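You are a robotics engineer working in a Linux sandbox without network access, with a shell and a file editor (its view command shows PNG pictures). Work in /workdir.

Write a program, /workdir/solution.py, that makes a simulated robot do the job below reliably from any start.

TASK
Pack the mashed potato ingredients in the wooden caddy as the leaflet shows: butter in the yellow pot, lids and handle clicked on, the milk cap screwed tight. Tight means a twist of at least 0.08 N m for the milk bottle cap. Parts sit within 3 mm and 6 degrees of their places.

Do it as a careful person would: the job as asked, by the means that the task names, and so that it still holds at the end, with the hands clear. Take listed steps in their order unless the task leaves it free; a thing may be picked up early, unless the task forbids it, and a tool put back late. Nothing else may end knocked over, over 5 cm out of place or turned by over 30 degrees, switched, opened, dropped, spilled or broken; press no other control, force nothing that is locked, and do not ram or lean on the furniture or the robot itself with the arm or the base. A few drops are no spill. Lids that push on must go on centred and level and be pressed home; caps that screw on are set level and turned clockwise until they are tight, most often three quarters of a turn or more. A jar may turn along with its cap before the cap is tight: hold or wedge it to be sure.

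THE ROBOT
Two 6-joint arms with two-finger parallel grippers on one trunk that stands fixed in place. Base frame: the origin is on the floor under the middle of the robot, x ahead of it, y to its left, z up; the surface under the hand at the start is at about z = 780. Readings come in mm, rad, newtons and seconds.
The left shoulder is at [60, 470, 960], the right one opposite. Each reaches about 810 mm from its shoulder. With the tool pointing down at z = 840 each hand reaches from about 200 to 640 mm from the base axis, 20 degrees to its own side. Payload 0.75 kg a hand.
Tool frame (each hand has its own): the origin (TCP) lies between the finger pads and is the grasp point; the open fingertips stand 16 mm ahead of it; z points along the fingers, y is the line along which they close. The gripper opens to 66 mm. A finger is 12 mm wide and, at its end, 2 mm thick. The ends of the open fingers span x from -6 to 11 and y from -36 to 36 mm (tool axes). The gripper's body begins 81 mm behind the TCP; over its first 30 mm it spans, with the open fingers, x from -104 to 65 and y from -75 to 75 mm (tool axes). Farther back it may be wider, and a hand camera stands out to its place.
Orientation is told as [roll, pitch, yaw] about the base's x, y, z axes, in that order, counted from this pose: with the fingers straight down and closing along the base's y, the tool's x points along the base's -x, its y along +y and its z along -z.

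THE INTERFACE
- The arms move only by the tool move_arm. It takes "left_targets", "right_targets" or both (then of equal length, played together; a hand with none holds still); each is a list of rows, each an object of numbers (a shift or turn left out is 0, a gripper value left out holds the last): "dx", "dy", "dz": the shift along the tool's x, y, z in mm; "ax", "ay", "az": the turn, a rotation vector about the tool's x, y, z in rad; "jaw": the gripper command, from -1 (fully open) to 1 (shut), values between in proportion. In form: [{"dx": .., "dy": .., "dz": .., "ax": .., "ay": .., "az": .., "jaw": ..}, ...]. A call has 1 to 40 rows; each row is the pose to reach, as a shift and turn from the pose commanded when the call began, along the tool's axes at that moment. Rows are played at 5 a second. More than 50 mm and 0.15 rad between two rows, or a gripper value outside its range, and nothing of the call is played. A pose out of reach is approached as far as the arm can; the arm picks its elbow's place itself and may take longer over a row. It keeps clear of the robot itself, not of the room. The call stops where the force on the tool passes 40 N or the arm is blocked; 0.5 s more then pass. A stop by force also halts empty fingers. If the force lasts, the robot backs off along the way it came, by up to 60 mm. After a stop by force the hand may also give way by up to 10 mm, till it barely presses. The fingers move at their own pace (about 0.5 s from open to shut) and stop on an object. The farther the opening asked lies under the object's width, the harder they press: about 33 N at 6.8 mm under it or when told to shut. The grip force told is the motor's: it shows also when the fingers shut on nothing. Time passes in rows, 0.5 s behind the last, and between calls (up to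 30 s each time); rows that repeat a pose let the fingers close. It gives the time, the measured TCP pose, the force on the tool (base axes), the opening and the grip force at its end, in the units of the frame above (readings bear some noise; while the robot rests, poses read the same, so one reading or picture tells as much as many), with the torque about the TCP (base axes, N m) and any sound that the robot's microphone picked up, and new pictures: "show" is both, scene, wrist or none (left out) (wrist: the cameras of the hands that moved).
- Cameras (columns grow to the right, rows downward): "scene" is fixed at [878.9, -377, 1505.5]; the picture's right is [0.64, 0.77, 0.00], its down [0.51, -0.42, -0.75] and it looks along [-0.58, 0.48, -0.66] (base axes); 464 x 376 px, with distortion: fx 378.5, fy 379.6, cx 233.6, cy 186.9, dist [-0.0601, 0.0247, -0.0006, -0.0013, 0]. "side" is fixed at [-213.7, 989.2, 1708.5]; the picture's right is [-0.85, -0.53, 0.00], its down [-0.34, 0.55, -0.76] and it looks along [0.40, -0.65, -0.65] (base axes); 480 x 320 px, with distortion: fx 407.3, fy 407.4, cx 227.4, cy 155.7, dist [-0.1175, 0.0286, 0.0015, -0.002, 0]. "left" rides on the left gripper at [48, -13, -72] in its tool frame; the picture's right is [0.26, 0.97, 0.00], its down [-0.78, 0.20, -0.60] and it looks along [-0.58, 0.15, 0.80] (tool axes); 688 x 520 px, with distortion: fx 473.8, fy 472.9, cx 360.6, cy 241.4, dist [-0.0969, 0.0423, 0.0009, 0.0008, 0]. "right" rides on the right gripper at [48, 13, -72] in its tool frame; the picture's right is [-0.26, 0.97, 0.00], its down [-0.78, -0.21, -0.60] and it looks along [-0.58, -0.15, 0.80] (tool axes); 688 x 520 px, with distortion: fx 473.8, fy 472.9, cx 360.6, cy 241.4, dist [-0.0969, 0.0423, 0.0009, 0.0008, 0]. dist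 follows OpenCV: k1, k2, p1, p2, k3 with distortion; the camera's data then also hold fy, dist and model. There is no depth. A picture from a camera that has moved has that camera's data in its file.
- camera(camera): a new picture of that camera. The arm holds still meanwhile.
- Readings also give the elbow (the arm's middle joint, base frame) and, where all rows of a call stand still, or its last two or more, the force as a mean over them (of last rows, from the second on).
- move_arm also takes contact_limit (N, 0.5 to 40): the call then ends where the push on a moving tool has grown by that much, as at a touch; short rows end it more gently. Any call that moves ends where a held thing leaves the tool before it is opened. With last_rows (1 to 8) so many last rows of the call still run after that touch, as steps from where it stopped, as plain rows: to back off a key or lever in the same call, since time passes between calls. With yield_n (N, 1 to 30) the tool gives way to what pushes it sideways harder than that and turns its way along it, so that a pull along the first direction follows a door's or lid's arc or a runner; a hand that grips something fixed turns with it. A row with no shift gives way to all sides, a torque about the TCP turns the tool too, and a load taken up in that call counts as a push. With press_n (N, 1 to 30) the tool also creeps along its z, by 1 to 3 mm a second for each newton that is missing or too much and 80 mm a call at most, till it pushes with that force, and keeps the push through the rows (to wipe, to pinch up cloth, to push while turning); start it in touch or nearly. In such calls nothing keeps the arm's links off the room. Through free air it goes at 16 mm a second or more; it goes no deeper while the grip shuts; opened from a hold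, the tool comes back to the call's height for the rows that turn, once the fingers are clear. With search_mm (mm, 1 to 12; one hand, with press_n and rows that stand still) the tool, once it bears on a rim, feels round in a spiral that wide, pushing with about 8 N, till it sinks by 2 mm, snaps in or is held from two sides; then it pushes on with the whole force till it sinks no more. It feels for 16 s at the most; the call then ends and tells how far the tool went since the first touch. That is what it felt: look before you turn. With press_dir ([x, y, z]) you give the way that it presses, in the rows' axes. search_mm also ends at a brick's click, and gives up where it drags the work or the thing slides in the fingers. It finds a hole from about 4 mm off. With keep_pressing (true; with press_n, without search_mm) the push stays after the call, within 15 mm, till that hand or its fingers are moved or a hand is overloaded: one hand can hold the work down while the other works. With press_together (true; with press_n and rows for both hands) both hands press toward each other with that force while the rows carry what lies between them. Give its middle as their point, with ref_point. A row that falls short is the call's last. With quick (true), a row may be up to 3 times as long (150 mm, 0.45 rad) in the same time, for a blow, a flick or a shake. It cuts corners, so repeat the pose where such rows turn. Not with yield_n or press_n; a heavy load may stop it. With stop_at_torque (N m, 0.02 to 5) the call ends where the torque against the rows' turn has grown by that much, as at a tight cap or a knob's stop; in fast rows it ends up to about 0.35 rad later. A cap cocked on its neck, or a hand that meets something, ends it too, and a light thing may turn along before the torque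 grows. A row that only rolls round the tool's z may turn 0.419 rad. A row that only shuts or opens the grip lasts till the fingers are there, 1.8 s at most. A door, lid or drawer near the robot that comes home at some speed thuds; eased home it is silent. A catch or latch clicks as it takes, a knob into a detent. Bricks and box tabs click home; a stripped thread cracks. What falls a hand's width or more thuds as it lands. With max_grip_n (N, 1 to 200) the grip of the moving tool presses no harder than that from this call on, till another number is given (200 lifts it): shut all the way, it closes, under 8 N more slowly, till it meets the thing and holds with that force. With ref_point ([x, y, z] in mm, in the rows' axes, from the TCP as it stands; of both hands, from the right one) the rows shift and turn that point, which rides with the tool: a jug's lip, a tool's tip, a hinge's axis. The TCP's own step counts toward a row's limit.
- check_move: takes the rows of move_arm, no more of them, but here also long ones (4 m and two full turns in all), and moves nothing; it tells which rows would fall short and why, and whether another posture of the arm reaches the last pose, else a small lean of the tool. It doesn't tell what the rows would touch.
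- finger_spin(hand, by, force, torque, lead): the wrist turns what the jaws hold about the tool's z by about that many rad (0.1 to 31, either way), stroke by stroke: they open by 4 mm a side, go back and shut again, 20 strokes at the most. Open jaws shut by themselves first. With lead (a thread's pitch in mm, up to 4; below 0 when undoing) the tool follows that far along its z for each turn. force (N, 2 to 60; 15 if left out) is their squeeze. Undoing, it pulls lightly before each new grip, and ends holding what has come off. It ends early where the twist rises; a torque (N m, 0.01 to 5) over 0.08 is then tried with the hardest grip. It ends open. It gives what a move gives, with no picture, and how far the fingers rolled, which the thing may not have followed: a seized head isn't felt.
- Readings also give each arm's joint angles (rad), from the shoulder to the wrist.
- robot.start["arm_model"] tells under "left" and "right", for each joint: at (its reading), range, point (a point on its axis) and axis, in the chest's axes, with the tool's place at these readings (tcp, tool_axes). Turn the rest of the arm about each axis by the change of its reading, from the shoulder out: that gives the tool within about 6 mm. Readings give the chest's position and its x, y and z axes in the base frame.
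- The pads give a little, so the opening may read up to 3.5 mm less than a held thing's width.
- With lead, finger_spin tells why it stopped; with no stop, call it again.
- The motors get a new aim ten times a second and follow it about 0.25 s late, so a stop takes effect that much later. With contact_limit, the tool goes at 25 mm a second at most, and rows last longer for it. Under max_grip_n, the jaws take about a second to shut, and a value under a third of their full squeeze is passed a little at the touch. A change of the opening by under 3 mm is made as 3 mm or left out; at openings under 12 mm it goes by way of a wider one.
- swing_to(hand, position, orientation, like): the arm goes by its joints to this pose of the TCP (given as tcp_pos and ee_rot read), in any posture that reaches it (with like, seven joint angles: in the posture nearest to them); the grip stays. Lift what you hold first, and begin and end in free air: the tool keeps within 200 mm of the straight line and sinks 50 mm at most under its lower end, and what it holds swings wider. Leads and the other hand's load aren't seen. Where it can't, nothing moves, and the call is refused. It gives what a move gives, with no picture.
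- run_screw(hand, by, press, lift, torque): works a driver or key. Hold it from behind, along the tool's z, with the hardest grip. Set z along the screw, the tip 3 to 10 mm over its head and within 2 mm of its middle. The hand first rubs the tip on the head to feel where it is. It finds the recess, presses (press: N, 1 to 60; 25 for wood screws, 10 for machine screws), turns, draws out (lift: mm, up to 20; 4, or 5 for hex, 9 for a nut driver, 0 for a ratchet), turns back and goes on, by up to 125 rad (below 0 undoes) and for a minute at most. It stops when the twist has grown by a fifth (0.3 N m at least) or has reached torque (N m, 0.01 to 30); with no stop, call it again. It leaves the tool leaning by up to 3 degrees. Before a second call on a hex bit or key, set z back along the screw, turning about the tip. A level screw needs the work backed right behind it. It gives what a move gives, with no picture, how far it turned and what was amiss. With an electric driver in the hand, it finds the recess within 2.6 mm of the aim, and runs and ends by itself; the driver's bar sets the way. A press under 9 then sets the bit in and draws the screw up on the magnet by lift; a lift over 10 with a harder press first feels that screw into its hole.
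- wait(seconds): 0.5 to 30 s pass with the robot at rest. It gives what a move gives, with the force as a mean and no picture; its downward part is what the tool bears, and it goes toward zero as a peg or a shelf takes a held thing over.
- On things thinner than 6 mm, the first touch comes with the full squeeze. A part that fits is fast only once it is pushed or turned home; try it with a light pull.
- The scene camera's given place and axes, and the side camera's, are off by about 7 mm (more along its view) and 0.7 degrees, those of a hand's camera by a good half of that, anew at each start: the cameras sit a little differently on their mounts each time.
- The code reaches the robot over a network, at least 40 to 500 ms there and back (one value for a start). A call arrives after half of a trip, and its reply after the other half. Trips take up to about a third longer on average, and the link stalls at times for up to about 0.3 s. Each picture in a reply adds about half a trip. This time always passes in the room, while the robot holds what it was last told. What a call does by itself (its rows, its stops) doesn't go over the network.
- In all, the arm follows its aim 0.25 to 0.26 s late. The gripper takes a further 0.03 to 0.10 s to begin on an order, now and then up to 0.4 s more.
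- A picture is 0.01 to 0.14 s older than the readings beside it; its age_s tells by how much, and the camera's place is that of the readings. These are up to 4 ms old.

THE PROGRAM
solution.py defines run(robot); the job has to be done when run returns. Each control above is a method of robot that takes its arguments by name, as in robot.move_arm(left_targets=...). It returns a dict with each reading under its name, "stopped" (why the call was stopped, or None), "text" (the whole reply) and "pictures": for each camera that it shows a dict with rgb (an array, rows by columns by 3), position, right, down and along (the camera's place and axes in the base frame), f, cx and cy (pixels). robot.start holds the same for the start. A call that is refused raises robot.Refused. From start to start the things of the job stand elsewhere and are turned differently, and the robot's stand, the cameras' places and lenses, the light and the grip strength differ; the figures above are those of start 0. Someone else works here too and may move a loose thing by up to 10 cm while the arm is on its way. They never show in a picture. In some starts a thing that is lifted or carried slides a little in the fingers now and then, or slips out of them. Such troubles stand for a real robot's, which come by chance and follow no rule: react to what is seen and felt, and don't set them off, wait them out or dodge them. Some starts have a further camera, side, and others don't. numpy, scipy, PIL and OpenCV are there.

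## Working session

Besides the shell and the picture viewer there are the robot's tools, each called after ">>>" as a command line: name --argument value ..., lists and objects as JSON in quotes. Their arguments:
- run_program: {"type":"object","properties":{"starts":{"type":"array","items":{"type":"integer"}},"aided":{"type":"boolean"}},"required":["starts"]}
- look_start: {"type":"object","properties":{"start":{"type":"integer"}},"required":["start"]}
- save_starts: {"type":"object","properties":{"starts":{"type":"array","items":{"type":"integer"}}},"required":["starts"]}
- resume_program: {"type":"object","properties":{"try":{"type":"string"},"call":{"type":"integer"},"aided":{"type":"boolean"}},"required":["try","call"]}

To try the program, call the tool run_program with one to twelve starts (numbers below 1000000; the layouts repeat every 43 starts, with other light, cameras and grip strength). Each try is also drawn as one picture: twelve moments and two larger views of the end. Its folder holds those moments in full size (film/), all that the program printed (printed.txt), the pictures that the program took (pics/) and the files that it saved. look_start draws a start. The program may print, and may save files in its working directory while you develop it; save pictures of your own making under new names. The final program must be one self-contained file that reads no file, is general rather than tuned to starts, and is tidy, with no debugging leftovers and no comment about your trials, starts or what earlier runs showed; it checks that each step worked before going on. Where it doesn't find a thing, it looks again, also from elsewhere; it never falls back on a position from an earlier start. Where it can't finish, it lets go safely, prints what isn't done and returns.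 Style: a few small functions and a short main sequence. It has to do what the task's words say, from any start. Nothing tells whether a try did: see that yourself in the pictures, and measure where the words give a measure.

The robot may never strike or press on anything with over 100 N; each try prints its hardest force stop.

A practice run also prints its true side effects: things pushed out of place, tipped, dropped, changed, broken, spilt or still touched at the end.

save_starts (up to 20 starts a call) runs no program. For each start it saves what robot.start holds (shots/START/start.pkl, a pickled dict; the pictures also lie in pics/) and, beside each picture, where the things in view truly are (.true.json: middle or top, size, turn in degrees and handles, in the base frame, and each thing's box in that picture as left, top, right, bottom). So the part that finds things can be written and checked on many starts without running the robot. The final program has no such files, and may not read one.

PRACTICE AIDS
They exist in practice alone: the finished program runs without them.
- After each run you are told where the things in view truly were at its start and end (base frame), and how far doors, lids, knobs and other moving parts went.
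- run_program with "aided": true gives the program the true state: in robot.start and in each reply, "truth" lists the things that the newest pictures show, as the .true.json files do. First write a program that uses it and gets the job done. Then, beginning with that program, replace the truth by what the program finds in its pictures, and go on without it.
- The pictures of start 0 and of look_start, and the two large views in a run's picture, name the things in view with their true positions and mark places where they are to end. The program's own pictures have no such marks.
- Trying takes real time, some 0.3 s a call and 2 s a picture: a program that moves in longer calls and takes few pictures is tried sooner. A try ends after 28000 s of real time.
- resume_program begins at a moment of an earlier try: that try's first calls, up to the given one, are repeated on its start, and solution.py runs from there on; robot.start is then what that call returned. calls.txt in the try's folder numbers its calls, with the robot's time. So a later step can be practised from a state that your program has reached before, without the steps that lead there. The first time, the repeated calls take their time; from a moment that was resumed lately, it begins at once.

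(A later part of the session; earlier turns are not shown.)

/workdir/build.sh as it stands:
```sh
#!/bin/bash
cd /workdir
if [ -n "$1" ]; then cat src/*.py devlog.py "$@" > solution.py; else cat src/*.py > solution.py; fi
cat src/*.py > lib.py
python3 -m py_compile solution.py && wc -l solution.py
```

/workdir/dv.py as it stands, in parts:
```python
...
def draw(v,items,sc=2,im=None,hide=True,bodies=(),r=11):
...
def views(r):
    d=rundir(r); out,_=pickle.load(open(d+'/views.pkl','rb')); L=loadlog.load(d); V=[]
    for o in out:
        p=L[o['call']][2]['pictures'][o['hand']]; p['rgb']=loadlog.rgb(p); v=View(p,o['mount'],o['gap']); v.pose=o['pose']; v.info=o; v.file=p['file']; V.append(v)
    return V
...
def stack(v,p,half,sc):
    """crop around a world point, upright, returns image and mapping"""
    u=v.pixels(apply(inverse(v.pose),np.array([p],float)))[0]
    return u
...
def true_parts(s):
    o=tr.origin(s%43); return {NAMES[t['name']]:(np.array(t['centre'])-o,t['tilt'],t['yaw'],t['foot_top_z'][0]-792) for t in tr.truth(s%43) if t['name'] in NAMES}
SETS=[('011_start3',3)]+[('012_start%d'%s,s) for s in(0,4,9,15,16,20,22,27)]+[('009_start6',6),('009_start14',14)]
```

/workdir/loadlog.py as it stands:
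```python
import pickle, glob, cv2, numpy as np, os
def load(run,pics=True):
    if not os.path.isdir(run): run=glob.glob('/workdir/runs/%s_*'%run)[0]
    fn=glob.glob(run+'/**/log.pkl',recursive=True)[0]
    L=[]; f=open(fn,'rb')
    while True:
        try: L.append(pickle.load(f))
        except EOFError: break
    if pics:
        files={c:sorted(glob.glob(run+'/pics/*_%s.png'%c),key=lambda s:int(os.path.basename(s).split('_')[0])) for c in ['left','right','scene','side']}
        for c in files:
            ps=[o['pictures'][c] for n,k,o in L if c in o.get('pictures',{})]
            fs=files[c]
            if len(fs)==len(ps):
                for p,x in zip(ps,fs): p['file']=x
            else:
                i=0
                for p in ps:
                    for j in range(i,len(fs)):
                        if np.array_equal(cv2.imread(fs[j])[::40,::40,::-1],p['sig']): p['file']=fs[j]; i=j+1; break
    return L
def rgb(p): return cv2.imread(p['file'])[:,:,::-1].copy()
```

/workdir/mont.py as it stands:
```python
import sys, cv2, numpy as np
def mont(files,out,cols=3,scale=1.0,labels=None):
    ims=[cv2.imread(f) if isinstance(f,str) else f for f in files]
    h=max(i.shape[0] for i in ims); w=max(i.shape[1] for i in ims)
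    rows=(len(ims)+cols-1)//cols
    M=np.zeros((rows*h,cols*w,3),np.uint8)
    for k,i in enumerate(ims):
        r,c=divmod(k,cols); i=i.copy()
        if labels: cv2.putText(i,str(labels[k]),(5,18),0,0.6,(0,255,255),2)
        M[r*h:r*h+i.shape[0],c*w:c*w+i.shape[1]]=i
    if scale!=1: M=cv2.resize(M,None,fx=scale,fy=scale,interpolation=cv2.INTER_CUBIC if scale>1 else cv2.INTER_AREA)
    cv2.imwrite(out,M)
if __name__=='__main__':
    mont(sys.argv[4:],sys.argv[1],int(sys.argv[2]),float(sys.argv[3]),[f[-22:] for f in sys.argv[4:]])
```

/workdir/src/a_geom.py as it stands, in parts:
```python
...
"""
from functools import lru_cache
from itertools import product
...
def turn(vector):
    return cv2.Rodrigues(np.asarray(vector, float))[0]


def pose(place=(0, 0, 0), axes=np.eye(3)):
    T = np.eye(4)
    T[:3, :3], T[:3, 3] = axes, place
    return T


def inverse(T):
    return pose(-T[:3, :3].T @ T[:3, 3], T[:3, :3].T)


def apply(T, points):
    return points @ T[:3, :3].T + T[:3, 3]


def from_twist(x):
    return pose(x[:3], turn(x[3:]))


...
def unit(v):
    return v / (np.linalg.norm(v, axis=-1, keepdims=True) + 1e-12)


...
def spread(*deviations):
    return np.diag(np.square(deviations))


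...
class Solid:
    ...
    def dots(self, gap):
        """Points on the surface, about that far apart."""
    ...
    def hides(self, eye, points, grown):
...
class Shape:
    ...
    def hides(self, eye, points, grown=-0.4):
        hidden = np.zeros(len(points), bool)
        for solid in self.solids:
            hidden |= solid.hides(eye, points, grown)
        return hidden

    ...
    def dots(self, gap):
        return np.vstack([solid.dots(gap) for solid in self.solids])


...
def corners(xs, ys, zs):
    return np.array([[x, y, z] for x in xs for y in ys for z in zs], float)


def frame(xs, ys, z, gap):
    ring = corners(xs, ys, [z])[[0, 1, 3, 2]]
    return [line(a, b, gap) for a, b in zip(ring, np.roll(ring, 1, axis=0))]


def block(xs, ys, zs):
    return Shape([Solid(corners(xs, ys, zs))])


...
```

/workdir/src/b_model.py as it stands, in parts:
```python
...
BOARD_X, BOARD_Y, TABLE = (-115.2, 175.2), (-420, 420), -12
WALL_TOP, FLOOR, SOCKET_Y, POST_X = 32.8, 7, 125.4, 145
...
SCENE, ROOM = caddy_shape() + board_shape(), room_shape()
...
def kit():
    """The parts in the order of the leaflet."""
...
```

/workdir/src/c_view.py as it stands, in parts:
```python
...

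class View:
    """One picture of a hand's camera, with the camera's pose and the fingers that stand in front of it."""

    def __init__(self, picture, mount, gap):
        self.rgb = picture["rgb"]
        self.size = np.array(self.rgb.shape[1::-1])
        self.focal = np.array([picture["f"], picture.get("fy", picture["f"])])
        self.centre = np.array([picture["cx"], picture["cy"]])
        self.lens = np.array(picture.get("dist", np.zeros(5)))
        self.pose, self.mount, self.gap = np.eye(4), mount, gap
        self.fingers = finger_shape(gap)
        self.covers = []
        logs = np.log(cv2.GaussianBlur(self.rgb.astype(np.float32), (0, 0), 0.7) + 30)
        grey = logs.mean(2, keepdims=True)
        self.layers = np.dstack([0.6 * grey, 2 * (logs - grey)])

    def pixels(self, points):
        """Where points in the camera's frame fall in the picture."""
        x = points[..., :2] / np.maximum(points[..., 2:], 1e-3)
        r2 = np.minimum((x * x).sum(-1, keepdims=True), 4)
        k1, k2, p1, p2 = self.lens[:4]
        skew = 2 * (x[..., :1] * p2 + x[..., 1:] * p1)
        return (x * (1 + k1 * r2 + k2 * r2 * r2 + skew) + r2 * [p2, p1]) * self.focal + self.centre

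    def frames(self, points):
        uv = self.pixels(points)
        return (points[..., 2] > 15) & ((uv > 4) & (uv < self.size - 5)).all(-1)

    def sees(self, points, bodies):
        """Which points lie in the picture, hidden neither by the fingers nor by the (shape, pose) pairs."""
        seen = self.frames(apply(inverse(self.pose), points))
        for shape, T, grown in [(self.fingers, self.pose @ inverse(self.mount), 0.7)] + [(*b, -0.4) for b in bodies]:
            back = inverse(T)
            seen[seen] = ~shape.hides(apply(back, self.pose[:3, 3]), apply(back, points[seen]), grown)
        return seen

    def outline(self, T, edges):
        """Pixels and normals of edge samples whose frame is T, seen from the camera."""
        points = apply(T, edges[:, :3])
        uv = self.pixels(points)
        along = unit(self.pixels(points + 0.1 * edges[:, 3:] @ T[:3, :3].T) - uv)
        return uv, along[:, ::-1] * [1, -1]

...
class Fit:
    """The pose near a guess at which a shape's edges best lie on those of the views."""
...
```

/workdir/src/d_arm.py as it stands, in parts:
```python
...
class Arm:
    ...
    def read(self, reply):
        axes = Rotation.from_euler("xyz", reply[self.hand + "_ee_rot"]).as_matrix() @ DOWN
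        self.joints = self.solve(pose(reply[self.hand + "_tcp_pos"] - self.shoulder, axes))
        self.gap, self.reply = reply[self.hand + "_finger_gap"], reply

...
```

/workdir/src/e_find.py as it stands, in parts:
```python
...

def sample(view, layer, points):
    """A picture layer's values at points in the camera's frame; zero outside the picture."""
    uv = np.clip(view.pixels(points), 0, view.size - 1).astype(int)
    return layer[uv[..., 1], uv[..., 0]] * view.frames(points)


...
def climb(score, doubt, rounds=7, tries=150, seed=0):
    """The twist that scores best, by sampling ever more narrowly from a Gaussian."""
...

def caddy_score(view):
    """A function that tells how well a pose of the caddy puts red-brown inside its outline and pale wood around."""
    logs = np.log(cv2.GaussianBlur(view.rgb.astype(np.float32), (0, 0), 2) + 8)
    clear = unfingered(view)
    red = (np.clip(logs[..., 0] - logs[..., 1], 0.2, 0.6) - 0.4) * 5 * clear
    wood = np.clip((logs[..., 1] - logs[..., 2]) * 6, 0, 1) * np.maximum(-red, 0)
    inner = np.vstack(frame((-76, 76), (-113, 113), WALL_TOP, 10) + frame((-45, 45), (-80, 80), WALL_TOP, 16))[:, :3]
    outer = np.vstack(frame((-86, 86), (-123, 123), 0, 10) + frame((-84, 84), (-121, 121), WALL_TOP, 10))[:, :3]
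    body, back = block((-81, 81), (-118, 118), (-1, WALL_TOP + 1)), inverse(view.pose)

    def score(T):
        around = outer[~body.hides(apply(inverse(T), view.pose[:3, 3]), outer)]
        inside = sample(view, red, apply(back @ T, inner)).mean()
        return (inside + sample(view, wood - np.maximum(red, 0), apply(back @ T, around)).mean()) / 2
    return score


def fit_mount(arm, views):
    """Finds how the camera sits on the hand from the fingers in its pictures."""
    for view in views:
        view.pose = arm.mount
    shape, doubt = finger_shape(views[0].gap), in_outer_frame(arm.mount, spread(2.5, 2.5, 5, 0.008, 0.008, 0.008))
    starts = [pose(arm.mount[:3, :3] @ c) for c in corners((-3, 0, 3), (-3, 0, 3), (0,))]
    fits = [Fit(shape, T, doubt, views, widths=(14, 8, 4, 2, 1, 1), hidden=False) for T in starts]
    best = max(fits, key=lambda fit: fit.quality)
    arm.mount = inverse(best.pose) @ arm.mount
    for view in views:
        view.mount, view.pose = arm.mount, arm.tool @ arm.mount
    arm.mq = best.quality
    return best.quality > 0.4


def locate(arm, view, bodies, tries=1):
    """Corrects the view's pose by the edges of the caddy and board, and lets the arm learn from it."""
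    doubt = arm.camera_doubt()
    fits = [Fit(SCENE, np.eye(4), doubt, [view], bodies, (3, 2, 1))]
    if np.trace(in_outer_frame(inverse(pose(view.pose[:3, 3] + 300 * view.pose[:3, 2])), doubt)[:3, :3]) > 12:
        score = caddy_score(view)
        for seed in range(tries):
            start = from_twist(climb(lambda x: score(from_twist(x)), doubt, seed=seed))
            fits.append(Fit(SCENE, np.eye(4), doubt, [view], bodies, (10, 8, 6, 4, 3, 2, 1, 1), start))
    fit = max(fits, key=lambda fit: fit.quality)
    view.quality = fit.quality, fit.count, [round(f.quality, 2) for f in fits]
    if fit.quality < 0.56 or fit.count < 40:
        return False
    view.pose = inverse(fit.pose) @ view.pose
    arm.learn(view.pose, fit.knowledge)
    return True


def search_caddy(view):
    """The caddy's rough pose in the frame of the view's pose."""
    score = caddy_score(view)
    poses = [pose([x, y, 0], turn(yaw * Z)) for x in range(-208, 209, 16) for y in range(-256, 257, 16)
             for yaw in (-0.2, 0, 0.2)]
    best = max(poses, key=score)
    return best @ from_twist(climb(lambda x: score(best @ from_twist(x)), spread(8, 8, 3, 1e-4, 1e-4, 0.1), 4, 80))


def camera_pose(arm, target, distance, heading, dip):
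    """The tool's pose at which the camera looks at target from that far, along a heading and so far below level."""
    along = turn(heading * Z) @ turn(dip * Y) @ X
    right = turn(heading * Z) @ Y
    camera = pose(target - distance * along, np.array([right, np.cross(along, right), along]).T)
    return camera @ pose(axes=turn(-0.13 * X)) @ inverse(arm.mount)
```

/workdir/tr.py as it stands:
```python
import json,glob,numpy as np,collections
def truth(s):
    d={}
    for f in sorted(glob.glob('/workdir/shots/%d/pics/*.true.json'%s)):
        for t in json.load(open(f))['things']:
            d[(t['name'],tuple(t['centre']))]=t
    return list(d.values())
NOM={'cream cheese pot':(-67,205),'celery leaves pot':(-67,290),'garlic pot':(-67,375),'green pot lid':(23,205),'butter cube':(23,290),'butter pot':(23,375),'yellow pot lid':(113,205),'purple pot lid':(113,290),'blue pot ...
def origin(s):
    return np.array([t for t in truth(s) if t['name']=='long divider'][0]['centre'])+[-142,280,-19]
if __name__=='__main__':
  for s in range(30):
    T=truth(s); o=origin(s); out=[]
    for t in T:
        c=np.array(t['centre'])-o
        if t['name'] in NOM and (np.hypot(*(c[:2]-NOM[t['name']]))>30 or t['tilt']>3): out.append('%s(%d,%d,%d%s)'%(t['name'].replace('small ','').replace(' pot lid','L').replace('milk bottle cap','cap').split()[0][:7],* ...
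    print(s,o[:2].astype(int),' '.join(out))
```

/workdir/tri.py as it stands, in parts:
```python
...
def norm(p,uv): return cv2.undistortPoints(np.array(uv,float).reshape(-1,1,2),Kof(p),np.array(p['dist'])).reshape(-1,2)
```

```bash
cd /workdir && python3 - <<'E'
s=open('src/e_find.py').read()
a=s.index('def sample('); b=s.index('def caddy_score(')
s=s[:a]+'''def climb(scores, start, doubt, rounds=7, tries=150, seed=0):
    """The pose near start that scores best, by sampling ever more narrowly from a Gaussian."""
    random, root = np.random.default_rng(seed), np.linalg.cholesky(doubt)
    middle, width = np.zeros(6), np.full(6, 1.3)
    for _ in range(rounds):
        draws = middle + width * random.normal(size=(tries, 6))
        costs = 0.002 * (draws ** 2).sum(1) - scores(start @ np.array([from_twist(root @ z) for z in draws]))
        elite = draws[np.argsort(costs)[:tries // 8]]
        middle, width = elite.mean(0), 0.7 * elite.std(0) + 0.3 * width
    return start @ from_twist(root @ middle)


'''+s[b:]
a=s.index('def caddy_score('); b=s.index('def fit_mount(')
s=s[:a]+'''def caddy_scores(view, poses):
    """How well each pose of the caddy puts red-brown inside its outline and pale wood around it."""
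    clear = view.clear()
    red = (np.clip(view.tints[..., 0], 0.2, 0.6) - 0.4) * 5 * clear
    pale = np.clip(-6 * view.tints[..., 1], 0, 1) * np.maximum(-red, 0) - np.maximum(red, 0)
    inner = np.vstack(frame((-76, 76), (-113, 113), WALL_TOP, 10) + frame((-45, 45), (-80, 80), WALL_TOP, 16))[:, :3]
    outer = np.vstack(frame((-86, 86), (-123, 123), 0, 10) + frame((-84, 84), (-121, 121), WALL_TOP, 10))[:, :3]
    body, scores = block((-81, 81), (-118, 118), (-1, WALL_TOP + 1)), []
    for T in inverse(view.pose) @ poses:
        around = outer[~body.hides(inverse(T)[:3, 3], outer)]
        scores.append(view.sample(red, apply(T, inner)).mean() + view.sample(pale, apply(T, around)).mean())
    return np.array(scores) / 2


'''+s[b:]
s=s.replace('''        score = caddy_score(view)
        for seed in range(tries):
            start = from_twist(climb(lambda x: score(from_twist(x)), doubt, seed=seed))
''','''        for seed in range(tries):
            start = climb(partial(caddy_scores, view), np.eye(4), doubt, seed=seed)
''')
a=s.index('def search_caddy('); b=s.index('def camera_pose(')
s=s[:a]+'''def search_caddy(view):
    """The caddy's rough pose in the frame of the view's pose."""
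    poses = np.array([pose([x, y, 0], turn(yaw * Z))
                      for x, y, yaw in product(range(-208, 209, 16), range(-256, 257, 16), (-0.2, 0, 0.2))])
    best = poses[caddy_scores(view, poses).argmax()]
    return climb(partial(caddy_scores, view), best, spread(8, 8, 3, 1e-4, 1e-4, 0.1), 4, 80)


'''+s[b:]
s+='''

# ---------------------------------------------------------------- finding the parts

def marks(part):
    """Samples of a round part that faces the camera with its x: rows of point, normal and tangent, by colour."""
    found = {"edge": []}
    for r0, z0, r1, z1, colour in part.paint:
        angles = np.arange(0, 6, np.pi / 3) if z0 == z1 else np.linspace(-0.9, 0.9, 4)
        for (r, z), angle in product(((r0, z0), (r1, z1)), angles):
            out = turn(angle * Z) @ X
            found.setdefault(colour, []).append([r * out + z * Z, unit((z1 - z0) * out + (r0 - r1) * Z), 0 * Z])
    for (r, z), angle in product(part.rims, np.arange(0, 6, np.pi / 6)):
        out, end = turn(angle * Z) @ X, float(z > part.height - 1) - float(z < 3)
        found["edge"].append([r * out + z * Z, out + end * Z, np.cross(Z, out)])
    radius, top = part.profile[1]
    for z, side in product(np.arange(6, top, 10), (1, -1)):
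        found["edge"].append([[0, side * radius, z], X, Z])
    return {colour: np.array(rows, float) for colour, rows in found.items()}


def part_scores(part, views, poses):
    """How well the colours and edges in the views bear out each pose of a round part, from 0 to 1."""
    samples = marks(part)
    sums = {colour: np.zeros((2, len(poses))) for colour in samples}
    for view in views:
        own = (inverse(view.pose) @ poses).astype(np.float32)
        chosen = view.frames(own[:, :3, 3] + own[:, :3, 2] * part.height / 2)
        feet, axes = own[chosen, :3, 3], own[chosen, :3, 2]
        across = unit(np.cross(feet, axes))
        R = np.stack([np.cross(across, axes), across, axes], axis=1)
        for colour, rows in samples.items():
            points, normals, tangents = (rows[:, k].astype(np.float32) @ R for k in range(3))
            points += feet[:, None]
            ahead = np.abs(rows[:, 0, 2] * 0)
            facing = (unit(points) * normals).sum(-1) < (0.25 * (colour == "edge") - 0.1)
            values, seen = view.evidence(colour, points, tangents)
            sums[colour][:, chosen] += (values * seen * facing).sum(1), (seen * facing).sum(1)
    means = [total / (count + 0.3 * len(samples[colour])) for colour, (total, count) in sums.items()]
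    return np.sqrt(means[0] * np.prod(means[1:], axis=0) ** (1 / len(means[1:])))


def ground(points):
    """The height of what lies under the points."""
    x, y = points[..., 0], points[..., 1]
    on_board = (x > BOARD_X[0]) & (x < BOARD_X[1]) & (np.abs(y) < BOARD_Y[1])
    return np.where((np.abs(x) < 72) & (np.abs(y) < 109), FLOOR, np.where(on_board, 0, TABLE))


def rests(part, ys, lying):
    """Poses in which a round part can rest between two values of y: upright or astride the board's edge, or lying."""
    radius, found = part.profile[0][0], []

    def add(axes, feet):
        poses = np.tile(pose(axes=axes), (len(feet), 1, 1))
        poses[:, :3, 3] = feet
        found.append(poses[(feet[:, 1] > min(ys)) & (feet[:, 1] < max(ys))])

    step = 7 if lying else 4
    spots = np.dstack(np.meshgrid(np.arange(-170, 200, step), np.arange(min(ys), max(ys), step), 0)).reshape(-1, 3)
    spots = spots + np.outer(ground(spots), Z)
    if lying:
        for heading in np.arange(0, 6.2, np.pi / 9):
            axes = turn(heading * Z) @ turn(np.pi / 2 * Y)
            add(axes, spots + radius * Z - axes[:, 2] * part.height / 2)
        return np.vstack(found)
    add(np.eye(3), spots)
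    for edge, over in product(frame(BOARD_X, BOARD_Y, 0, 4), np.arange(-0.1 * radius, radius, 3)):
        along = edge[0, 3:]
        axes = turn(np.arcsin(min(-TABLE / (radius + over), 0.7)) * along)
        add(axes, edge[:, :3] + over * axes @ np.cross(along, Z))
    return np.vstack(found)


def rest_doubt(T, sideways):
    """How far a resting part's pose may lie from a guess."""
    if T[2, 2] > 0.995:
        return spread(sideways, sideways, 0.6, 0.006, 0.006, 0.3)
    return spread(sideways, sideways, sideways, 0.1, 0.1, 0.01)


def refit(part, guess, views, bodies, sideways):
    """The best fit of a part's edges near a guess."""
    widths = (6, 4, 2, 1) if sideways > 2 else (3, 2, 1)
    spins = np.arange(0, 1.5, 0.26) if isinstance(part, Cube) else [0]
    fits = [Fit(part.shape, guess @ pose(axes=turn(spin * Z)), rest_doubt(guess, sideways), views, bodies, widths)
            for spin in spins]
    return max(fits, key=lambda fit: fit.quality)


def best_rest(part, views, bodies, ys, lying):
    """The score and pose of the best place for a part in the views."""
    poses = rests(part, ys, lying)
    scores = np.concatenate([part_scores(part, views, poses[k:k + 8000]) for k in range(0, len(poses), 8000)])
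    middles, found = poses[:, :3, 3] + poses[:, :3, 2] * part.height / 2, []
    for _ in range(4):
        k = scores.argmax()
        T = climb(partial(part_scores, part, views), poses[k], rest_doubt(poses[k], 2), 3, 64)
        fit = refit(part, T, views, bodies, 2)
        found.append((np.sqrt(part_scores(part, views, fit.pose[None])[0] * fit.quality), fit.pose))
        scores[(np.linalg.norm(middles - middles[k], axis=1) < 15) & (poses[:, :3, 2] @ poses[k, :3, 2] > 0.97)] = 0
    return sorted(found, key=lambda pair: -pair[0])
'''
s=s.replace("            ahead = np.abs(rows[:, 0, 2] * 0)\n","")
open('src/e_find.py','w').write(s)

s=open('src/a_geom.py').read()
s=s.replace("from functools import lru_cache","from functools import cached_property, lru_cache, partial")
open('src/a_geom.py','w').write(s)

s=open('src/c_view.py').read()
s=s.replace('''class View:''','''WOOD = np.array([0.16, -0.33, 5.1])
COLOURS = {  # log(red / green), log(blue / green) and log(green), less those of the board: middle and spread
    "green": ((-0.72, -0.36, -0.3), (0.22, 0.16, 0.8)), "blue": ((-0.66, 0.74, -0.5), (0.2, 0.2, 0.8)),
    "purple": ((0.2, 0.86, -0.8), (0.13, 0.2, 0.8)), "yellow": ((0.05, -1.15, 0), (0.12, 0.42, 0.8)),
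    "red": ((0.88, 0.02, -1), (0.22, 0.16, 0.8)), "white": ((-0.12, 0.25, 0.15), (0.08, 0.14, 0.5)),
    "dark": ((-0.1, 0.25, -1.1), (0.1, 0.14, 0.4)), "butter": ((-0.1, -0.13, 0.3), (0.055, 0.13, 0.3)),
    "steel": ((-0.14, 0.3, -0.4), (0.09, 0.14, 0.8)),
}


class View:''',1)
s=s.replace('''        self.covers = []
        logs = np.log(cv2.GaussianBlur(self.rgb.astype(np.float32), (0, 0), 0.7) + 30)
        grey = logs.mean(2, keepdims=True)
        self.layers = np.dstack([0.6 * grey, 2 * (logs - grey)])
''','''        self.covers, self.wood, self.mask, self.maps = [], WOOD, 1, {}
        logs = np.log(cv2.GaussianBlur(self.rgb.astype(np.float32), (0, 0), 0.7) + 30)
        grey = logs.mean(2, keepdims=True)
        self.layers = np.dstack([0.6 * grey, 2 * (logs - grey)])
        logs = np.log(cv2.pyrDown(self.rgb.astype(np.float32)) + 8)
        self.tints = np.dstack([logs[..., ::2] - logs[..., 1:2], logs[..., 1]])
''')
s=s.replace('''    def outline(self, T, edges):''','''    def cells(self, points):
        """Rows and columns, in the maps of half size, of points in the camera's frame."""
        uv = np.clip(self.pixels(points) / 2 + 0.5, 0, self.size / 2 - 1).astype(int)
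        return uv[..., 1], uv[..., 0]

    def sample(self, layer, points):
        return layer[self.cells(points)] * self.frames(points)

    def clear(self, bodies=()):
        """A map of half size: 0 where the fingers or the (shape, pose) pairs are, else 1."""
        mask = np.ones(self.tints.shape[:2], np.uint8)
        for shape, T in [(self.fingers, self.pose @ inverse(self.mount)), *bodies]:
            for solid in shape.solids:
                points = apply(inverse(self.pose) @ T, solid.dots(15) if shape is self.fingers else solid.corners)
                points = points[points[:, 2] > np.maximum(np.hypot(*points[:, :2].T) / 2, 5)]
                if len(points) > 2:
                    cv2.fillConvexPoly(mask, cv2.convexHull((self.pixels(points) / 2).astype(np.int32)), 0)
        return cv2.erode(mask, np.ones((3, 3), np.uint8))

    @cached_property
    def edge_maps(self):
        """Maps of half size that tell, for eight directions, whether an edge that runs that way is near."""
        dx, dy = (cv2.Sobel(self.layers, -1, k, 1 - k, scale=0.25) for k in (1, 0))
        whole, maps = np.linalg.norm(np.dstack([dx, dy]), axis=2), []
        for angle in np.arange(8) * np.pi / 8:
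            slope = np.linalg.norm(dy * np.float32(np.cos(angle)) - dx * np.float32(np.sin(angle)), axis=2)
            strong = np.clip(slope / 0.06 - 0.25, 0, 1) * (slope > 0.9 * whole)
            maps.append(cv2.pyrDown(cv2.dilate(cv2.blur(strong, (2, 2)), np.ones((5, 5), np.uint8))))
        return np.array(maps)

    def evidence(self, colour, points, tangents):
        """How much the picture has of a colour, or of an "edge" along the tangents, at points; and which it shows."""
        cells = self.cells(points)
        seen = self.frames(points) * self.mask[cells]
        if colour == "edge":
            along = tangents[..., :2] * points[..., 2:] - points[..., :2] * tangents[..., 2:]
            ways = np.round(np.arctan2(along[..., 1], along[..., 0]) * 8 / np.pi).astype(int) % 8
            return self.edge_maps[(ways, *cells)], seen
        if colour not in self.maps:
            middle, width = COLOURS[colour]
            self.maps[colour] = np.exp(-0.5 * (((self.tints - self.wood - middle) / width) ** 2).sum(2))
        return self.maps[colour][cells], seen

    def balance(self, bodies):
        """Takes the board's colour as the measure for all others, if enough of it shows."""
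        spots = corners(range(-105, 170, 15), [y for y in range(-410, 411, 15) if abs(y) > 140], [0])
        spots = spots[self.sees(spots, bodies)]
        tints = self.tints[self.cells(apply(inverse(self.pose), spots))]
        tints = tints[(np.abs(tints - WOOD) < (0.2, 0.22, 0.7)).all(1)]
        if len(tints) > 40:
            self.wood = np.median(tints, axis=0)

    def outline(self, T, edges):''')
open('src/c_view.py','w').write(s)
E
cat > fi.py <<'E'
from dv import *
import time,sys
order=['green lid','blue lid','purple lid','yellow lid','green pot','blue pot','purple pot','yellow pot','butter','milk bottle','milk cap','pepper','salt','salt top','pepper top']
for r,s in [x for x in SETS if str(x[1]) in sys.argv[1:] or len(sys.argv)<2]:
    K={p.name:p for p in kit()}; tp=true_parts(s); V=[v for v in views(r) if v.info['tag']=='survey']; out=[]; t=time.time()
    for v in V: v.balance([(SCENE,np.eye(4))])
    for n in order:
        p=K[n]; vs=[v for v in V if (v.info['hand']=='left')==(p.side>0)]; B=[q.body for q in K.values() if q.pose is not None]
        for v in vs: v.mask=v.clear(B)
        F=best_rest(p,vs,B+[(SCENE,np.eye(4))],(p.side*120,p.side*540),False); L=[(0,None)]
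        if p.height>40 and F[0][0]<.72: L=best_rest(p,vs,B+[(SCENE,np.eye(4))],(p.side*120,p.side*540),True)
        A=sorted(F+L[:4],key=lambda x:-x[0]); p.pose=A[0][1]; c=apply(p.pose,Z*p.height/2); tilt=np.degrees(np.arccos(p.pose[2,2].clip(-1,1)))
        sec=max([a[0] for a in A if a[1] is not None and (np.linalg.norm(apply(a[1],Z*p.height/2)-c)>12)]+[0])
        if n in tp:
            e=np.linalg.norm(c-tp[n][0]); out.append('%s %.2f/%.2f%s'%(n[0]+n.split()[-1][:3],A[0][0],sec,'' if e<2 and abs(tilt-tp[n][1])<3 else ' !!%.1f t%d/%d'%(e,tilt,tp[n][1])))
        else: out.append('top %.2f/%.2f (%d,%d,%d t%d)'%(A[0][0],sec,*c,tilt))
    print(s,'%.0fs'%(time.time()-t),'; '.join(out),flush=True)
    pickle.dump({n:p.pose for n,p in K.items()},open('v/found%d.pkl'%s,'wb'))
E
./build.sh; export OMP_NUM_THREADS=1 OPENBLAS_NUM_THREADS=1; (python3 fi.py 3 0 4 9 15 & python3 fi.py 16 20 22 27 6 14; wait)
```

```text
978 solution.py
3 67s glid 0.75/0.00; blid 0.71/0.00; plid 0.77/0.00; ylid 0.79/0.00; gpot 0.56/0.24; bpot 0.59/0.00; ppot 0.54/0.23; ypot 0.65/0.00; bbut 0.70/0.27; mbot 0.63/0.20; mcap 0.71/0.00; ppep 0.67/0.33; ssal 0.61/0.27; top 0.70/0.61 (17,-165,7 t0); top 0.61/0.47 (-78,-454,-5 t0)
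16 68s glid 0.77/0.00; blid 0.73/0.45; plid 0.79/0.00; ylid 0.77/0.00; gpot 0.53/0.27; bpot 0.55/0.00; ppot 0.64/0.33; ypot 0.64/0.00; bbut 0.64/0.24; mbot 0.65/0.22; mcap 0.73/0.00; ppep 0.62/0.36; ssal 0.62/0.36; top 0.64/0.61 (-72,-319,6 t0); top 0.61/0.47 (-30,-456,-6 t0)
0 65s glid 0.73/0.00; blid 0.72/0.00; plid 0.80/0.00; ylid 0.79/0.00; gpot 0.61/0.26; bpot 0.60/0.28; ppot 0.67/0.29; ypot 0.68/0.00; bbut 0.71/0.30; mbot 0.71/0.27; mcap 0.77/0.00; ppep 0.68/0.34; ssal 0.64/0.42; top 0.75/0.71 (-73,-319,6 t0); top 0.71/0.48 (-73,-382,6 t0)
20 65s glid 0.75/0.00; blid 0.71/0.49; plid 0.75/0.00; ylid 0.74/0.00; gpot 0.52/0.27; bpot 0.55/0.25; ppot 0.61/0.42 !!2.5 t91/90; ypot 0.63/0.00; bbut 0.68/0.47; mbot 0.65/0.23; mcap 0.75/0.00; ppep 0.69/0.36; ssal 0.46/0.42; top 0.65/0.63 (-72,-382,6 t0); top 0.63/0.45 (112,-466,-6 t0)
22 59s glid 0.78/0.00; blid 0.69/0.00; plid 0.79/0.00; ylid 0.81/0.00; gpot 0.56/0.26; bpot 0.58/0.00; ppot 0.54/0.32; ypot 0.73/0.28; bbut 0.67/0.31; mbot 0.51/0.19; mcap 0.76/0.26; ppep 0.60/0.31; ssal 0.69/0.43; top 0.69/0.64 (-111,-162,6 t0); top 0.64/0.53 (-72,-381,6 t0)
4 64s glid 0.76/0.00; blid 0.73/0.00; plid 0.81/0.00; ylid 0.81/0.00; gpot 0.59/0.26; bpot 0.58/0.27; ppot 0.56/0.25; ypot 0.69/0.27; bbut 0.69/0.32; mbot 0.63/0.18; mcap 0.65/0.00; ppep 0.54/0.28; ssal 0.66/0.35; top 0.63/0.62 (-72,-381,5 t0); top 0.62/0.48 (61,-463,-6 t0)
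27 64s glid 0.78/0.00; blid 0.74/0.00; plid 0.79/0.00; ylid 0.80/0.00; gpot 0.58/0.28; bpot 0.59/0.00; ppot 0.58/0.27; ypot 0.68/0.31; bbut 0.69/0.00; mbot 0.63/0.20; mcap 0.75/0.00; ppep 0.61/0.28 !!2.1 t91/90; ssal 0.66/0.37; top 0.65/0.61 (-80,-468,-4 t0); top 0.61/0.50 (-6,-484,-6 t0)
9 67s glid 0.72/0.00; blid 0.70/0.00; plid 0.75/0.00; ylid 0.70/0.00; gpot 0.50/0.24; bpot 0.48/0.21; ppot 0.48/0.26; ypot 0.57/0.20; bbut 0.54/0.24; mbot 0.57/0.24; mcap 0.71/0.21; ppep 0.56/0.35 !!2.2 t0/0; ssal 0.53/0.36; top 0.64/0.45 (11,-458,-6 t0); top 0.51/0.45 (170,-237,4 t43)
6 50s glid 0.78/0.00; blid 0.69/0.00; plid 0.77/0.00; ylid 0.76/0.00; gpot 0.58/0.27; bpot 0.59/0.21; ppot 0.53/0.29; ypot 0.66/0.00; bbut 0.68/0.26; mbot 0.69/0.25; mcap 0.76/0.00; ppep 0.60/0.37; ssal 0.68/0.41; top 0.65/0.62 (-93,-485,-6 t0); top 0.62/0.51 (66,-456,-5 t0)
15 64s glid 0.80/0.00; blid 0.72/0.44; plid 0.82/0.00; ylid 0.80/0.00; gpot 0.65/0.28; bpot 0.62/0.23; ppot 0.72/0.42; ypot 0.71/0.20; bbut 0.71/0.00; mbot 0.64/0.23; mcap 0.77/0.00; ppep 0.72/0.37; ssal 0.62/0.31 !!2.6 t89/90; top 0.70/0.69 (-72,-319,5 t0); top 0.69/0.41 (-72,-382,5 t0)
14 51s glid 0.38/0.30 !!8.3 t0/0; blid 0.71/0.00; plid 0.78/0.00; ylid 0.79/0.00; gpot 0.63/0.27; bpot 0.66/0.27; ppot 0.55/0.24; ypot 0.71/0.00; bbut 0.67/0.00; mbot 0.66/0.25; mcap 0.68/0.19; ppep 0.71/0.38; ssal 0.71/0.39; top 0.67/0.63 (-72,-381,6 t0); top 0.63/0.47 (82,-428,0 t29)
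```

```bash
cd /workdir && python3 - <<'E'
from dv import *
K={p.name:p for p in kit()}; ims=[]
for r,s,idx in(('012_start9',9,(14,15,16,17,18,19)),('012_start20',20,(16,17)),('009_start14',14,(4,))):
    F=pickle.load(open('v/found%d.pkl'%s,'rb')); V=views(r)
    for i in idx: ims.append(draw(V[i],[(K[n].shape,T) for n,T in F.items() if T is not None],1,r=7))
mont(ims,'v/a.png',3,.8)
E
```

```text
(no output)
```

View /workdir/v/a.png

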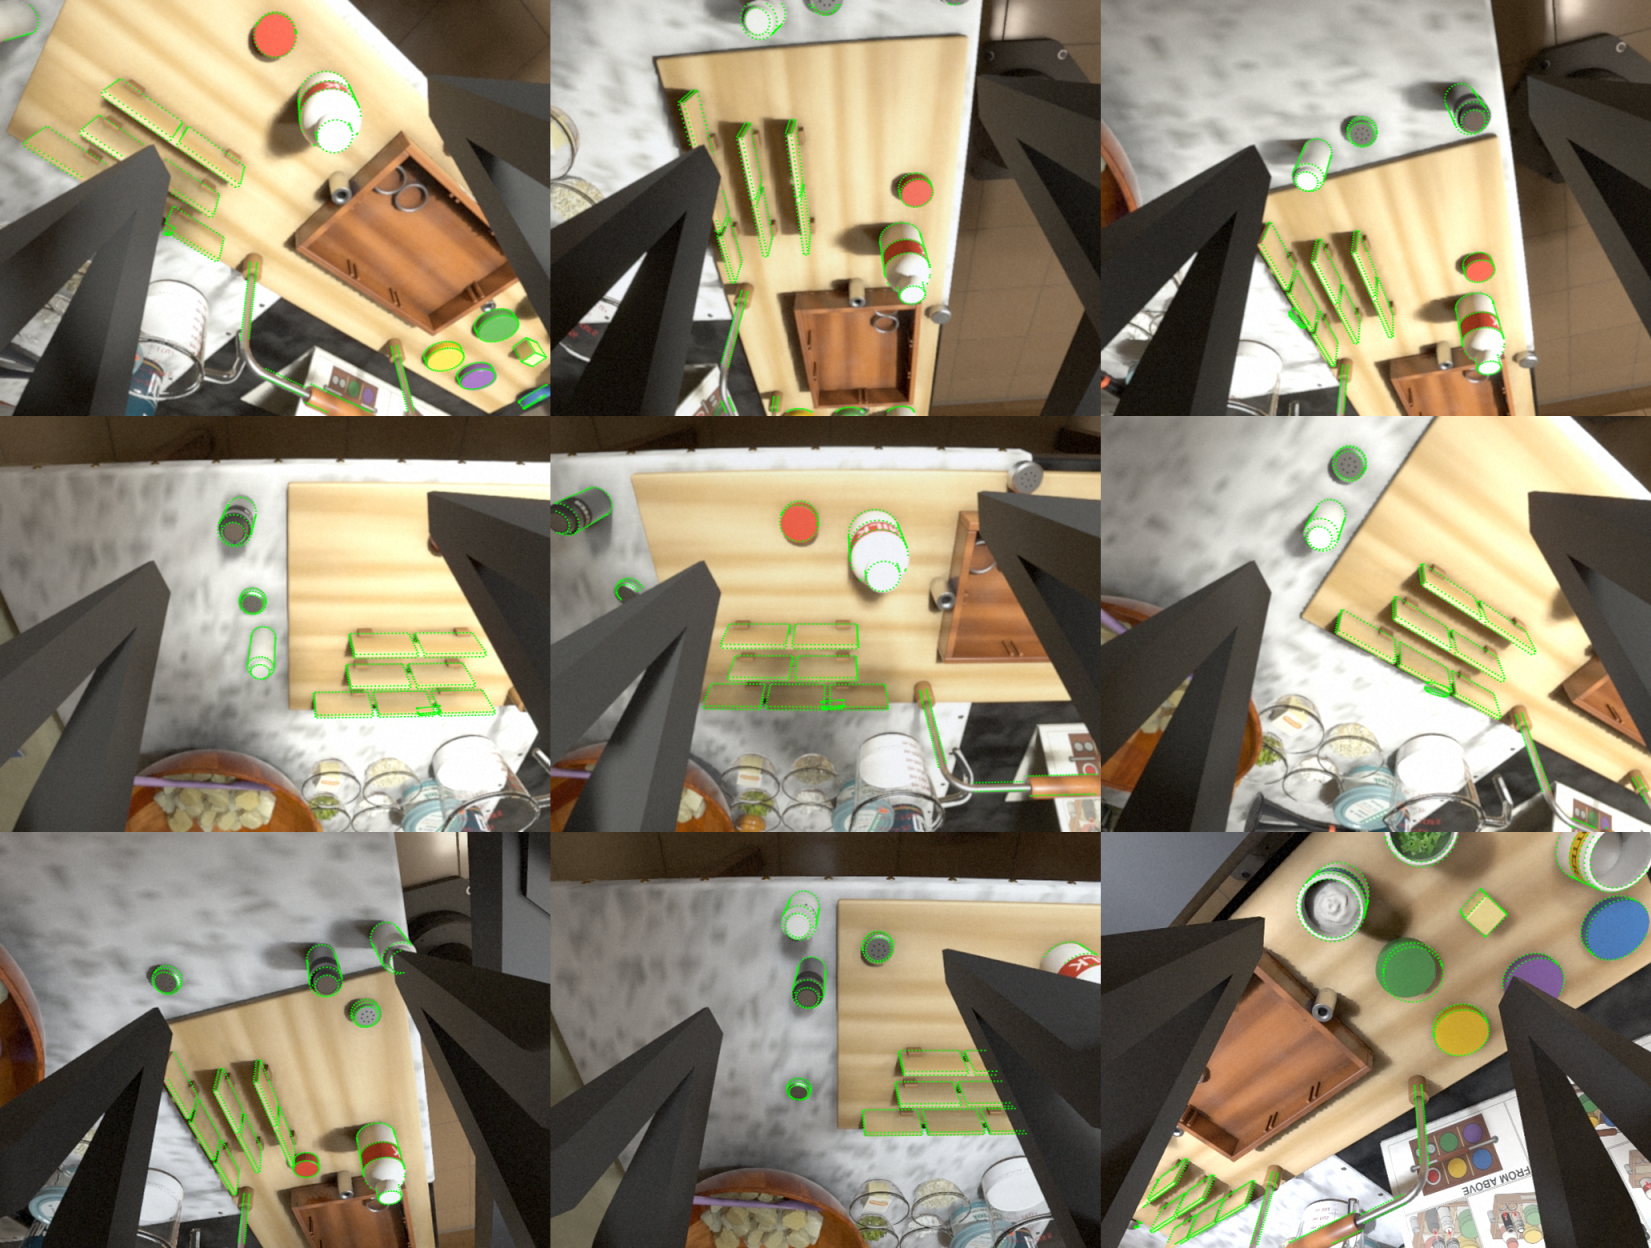

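```bash
cd /workdir && ls && cat build.sh && wc -l src/*.py
```

```text
__pycache__
an2.py
an3.py
ba.py
ba009.pkl
build.sh
cad.py
cad0.pkl
cad1.pkl
ck.py
col.py
cov.py
devlog.py
dv.py
e1.py
e2.py
eng.py
explore.py
fi.py
fing.pkl
fing.py
fing2.py
kerr.pkl
kerr.py
kfit.py
kin0.py
lib.py
loadlog.py
m1.py
m2.py
m3.py
mont.py
pics
runs
shots
solution.py
src
start0
t_survey.py
t_tmp.py
t_trim.py
tr.py
tri.py
v
#!/bin/bash
cd /workdir
if [ -n "$1" ]; then cat src/*.py devlog.py "$@" > solution.py; else cat src/*.py > solution.py; fi
cat src/*.py > lib.py
python3 -m py_compile solution.py && wc -l solution.py
  201 src/a_geom.py
  189 src/b_model.py
  169 src/c_view.py
  147 src/d_arm.py
  177 src/e_find.py
   95 src/f_move.py
  978 total
```

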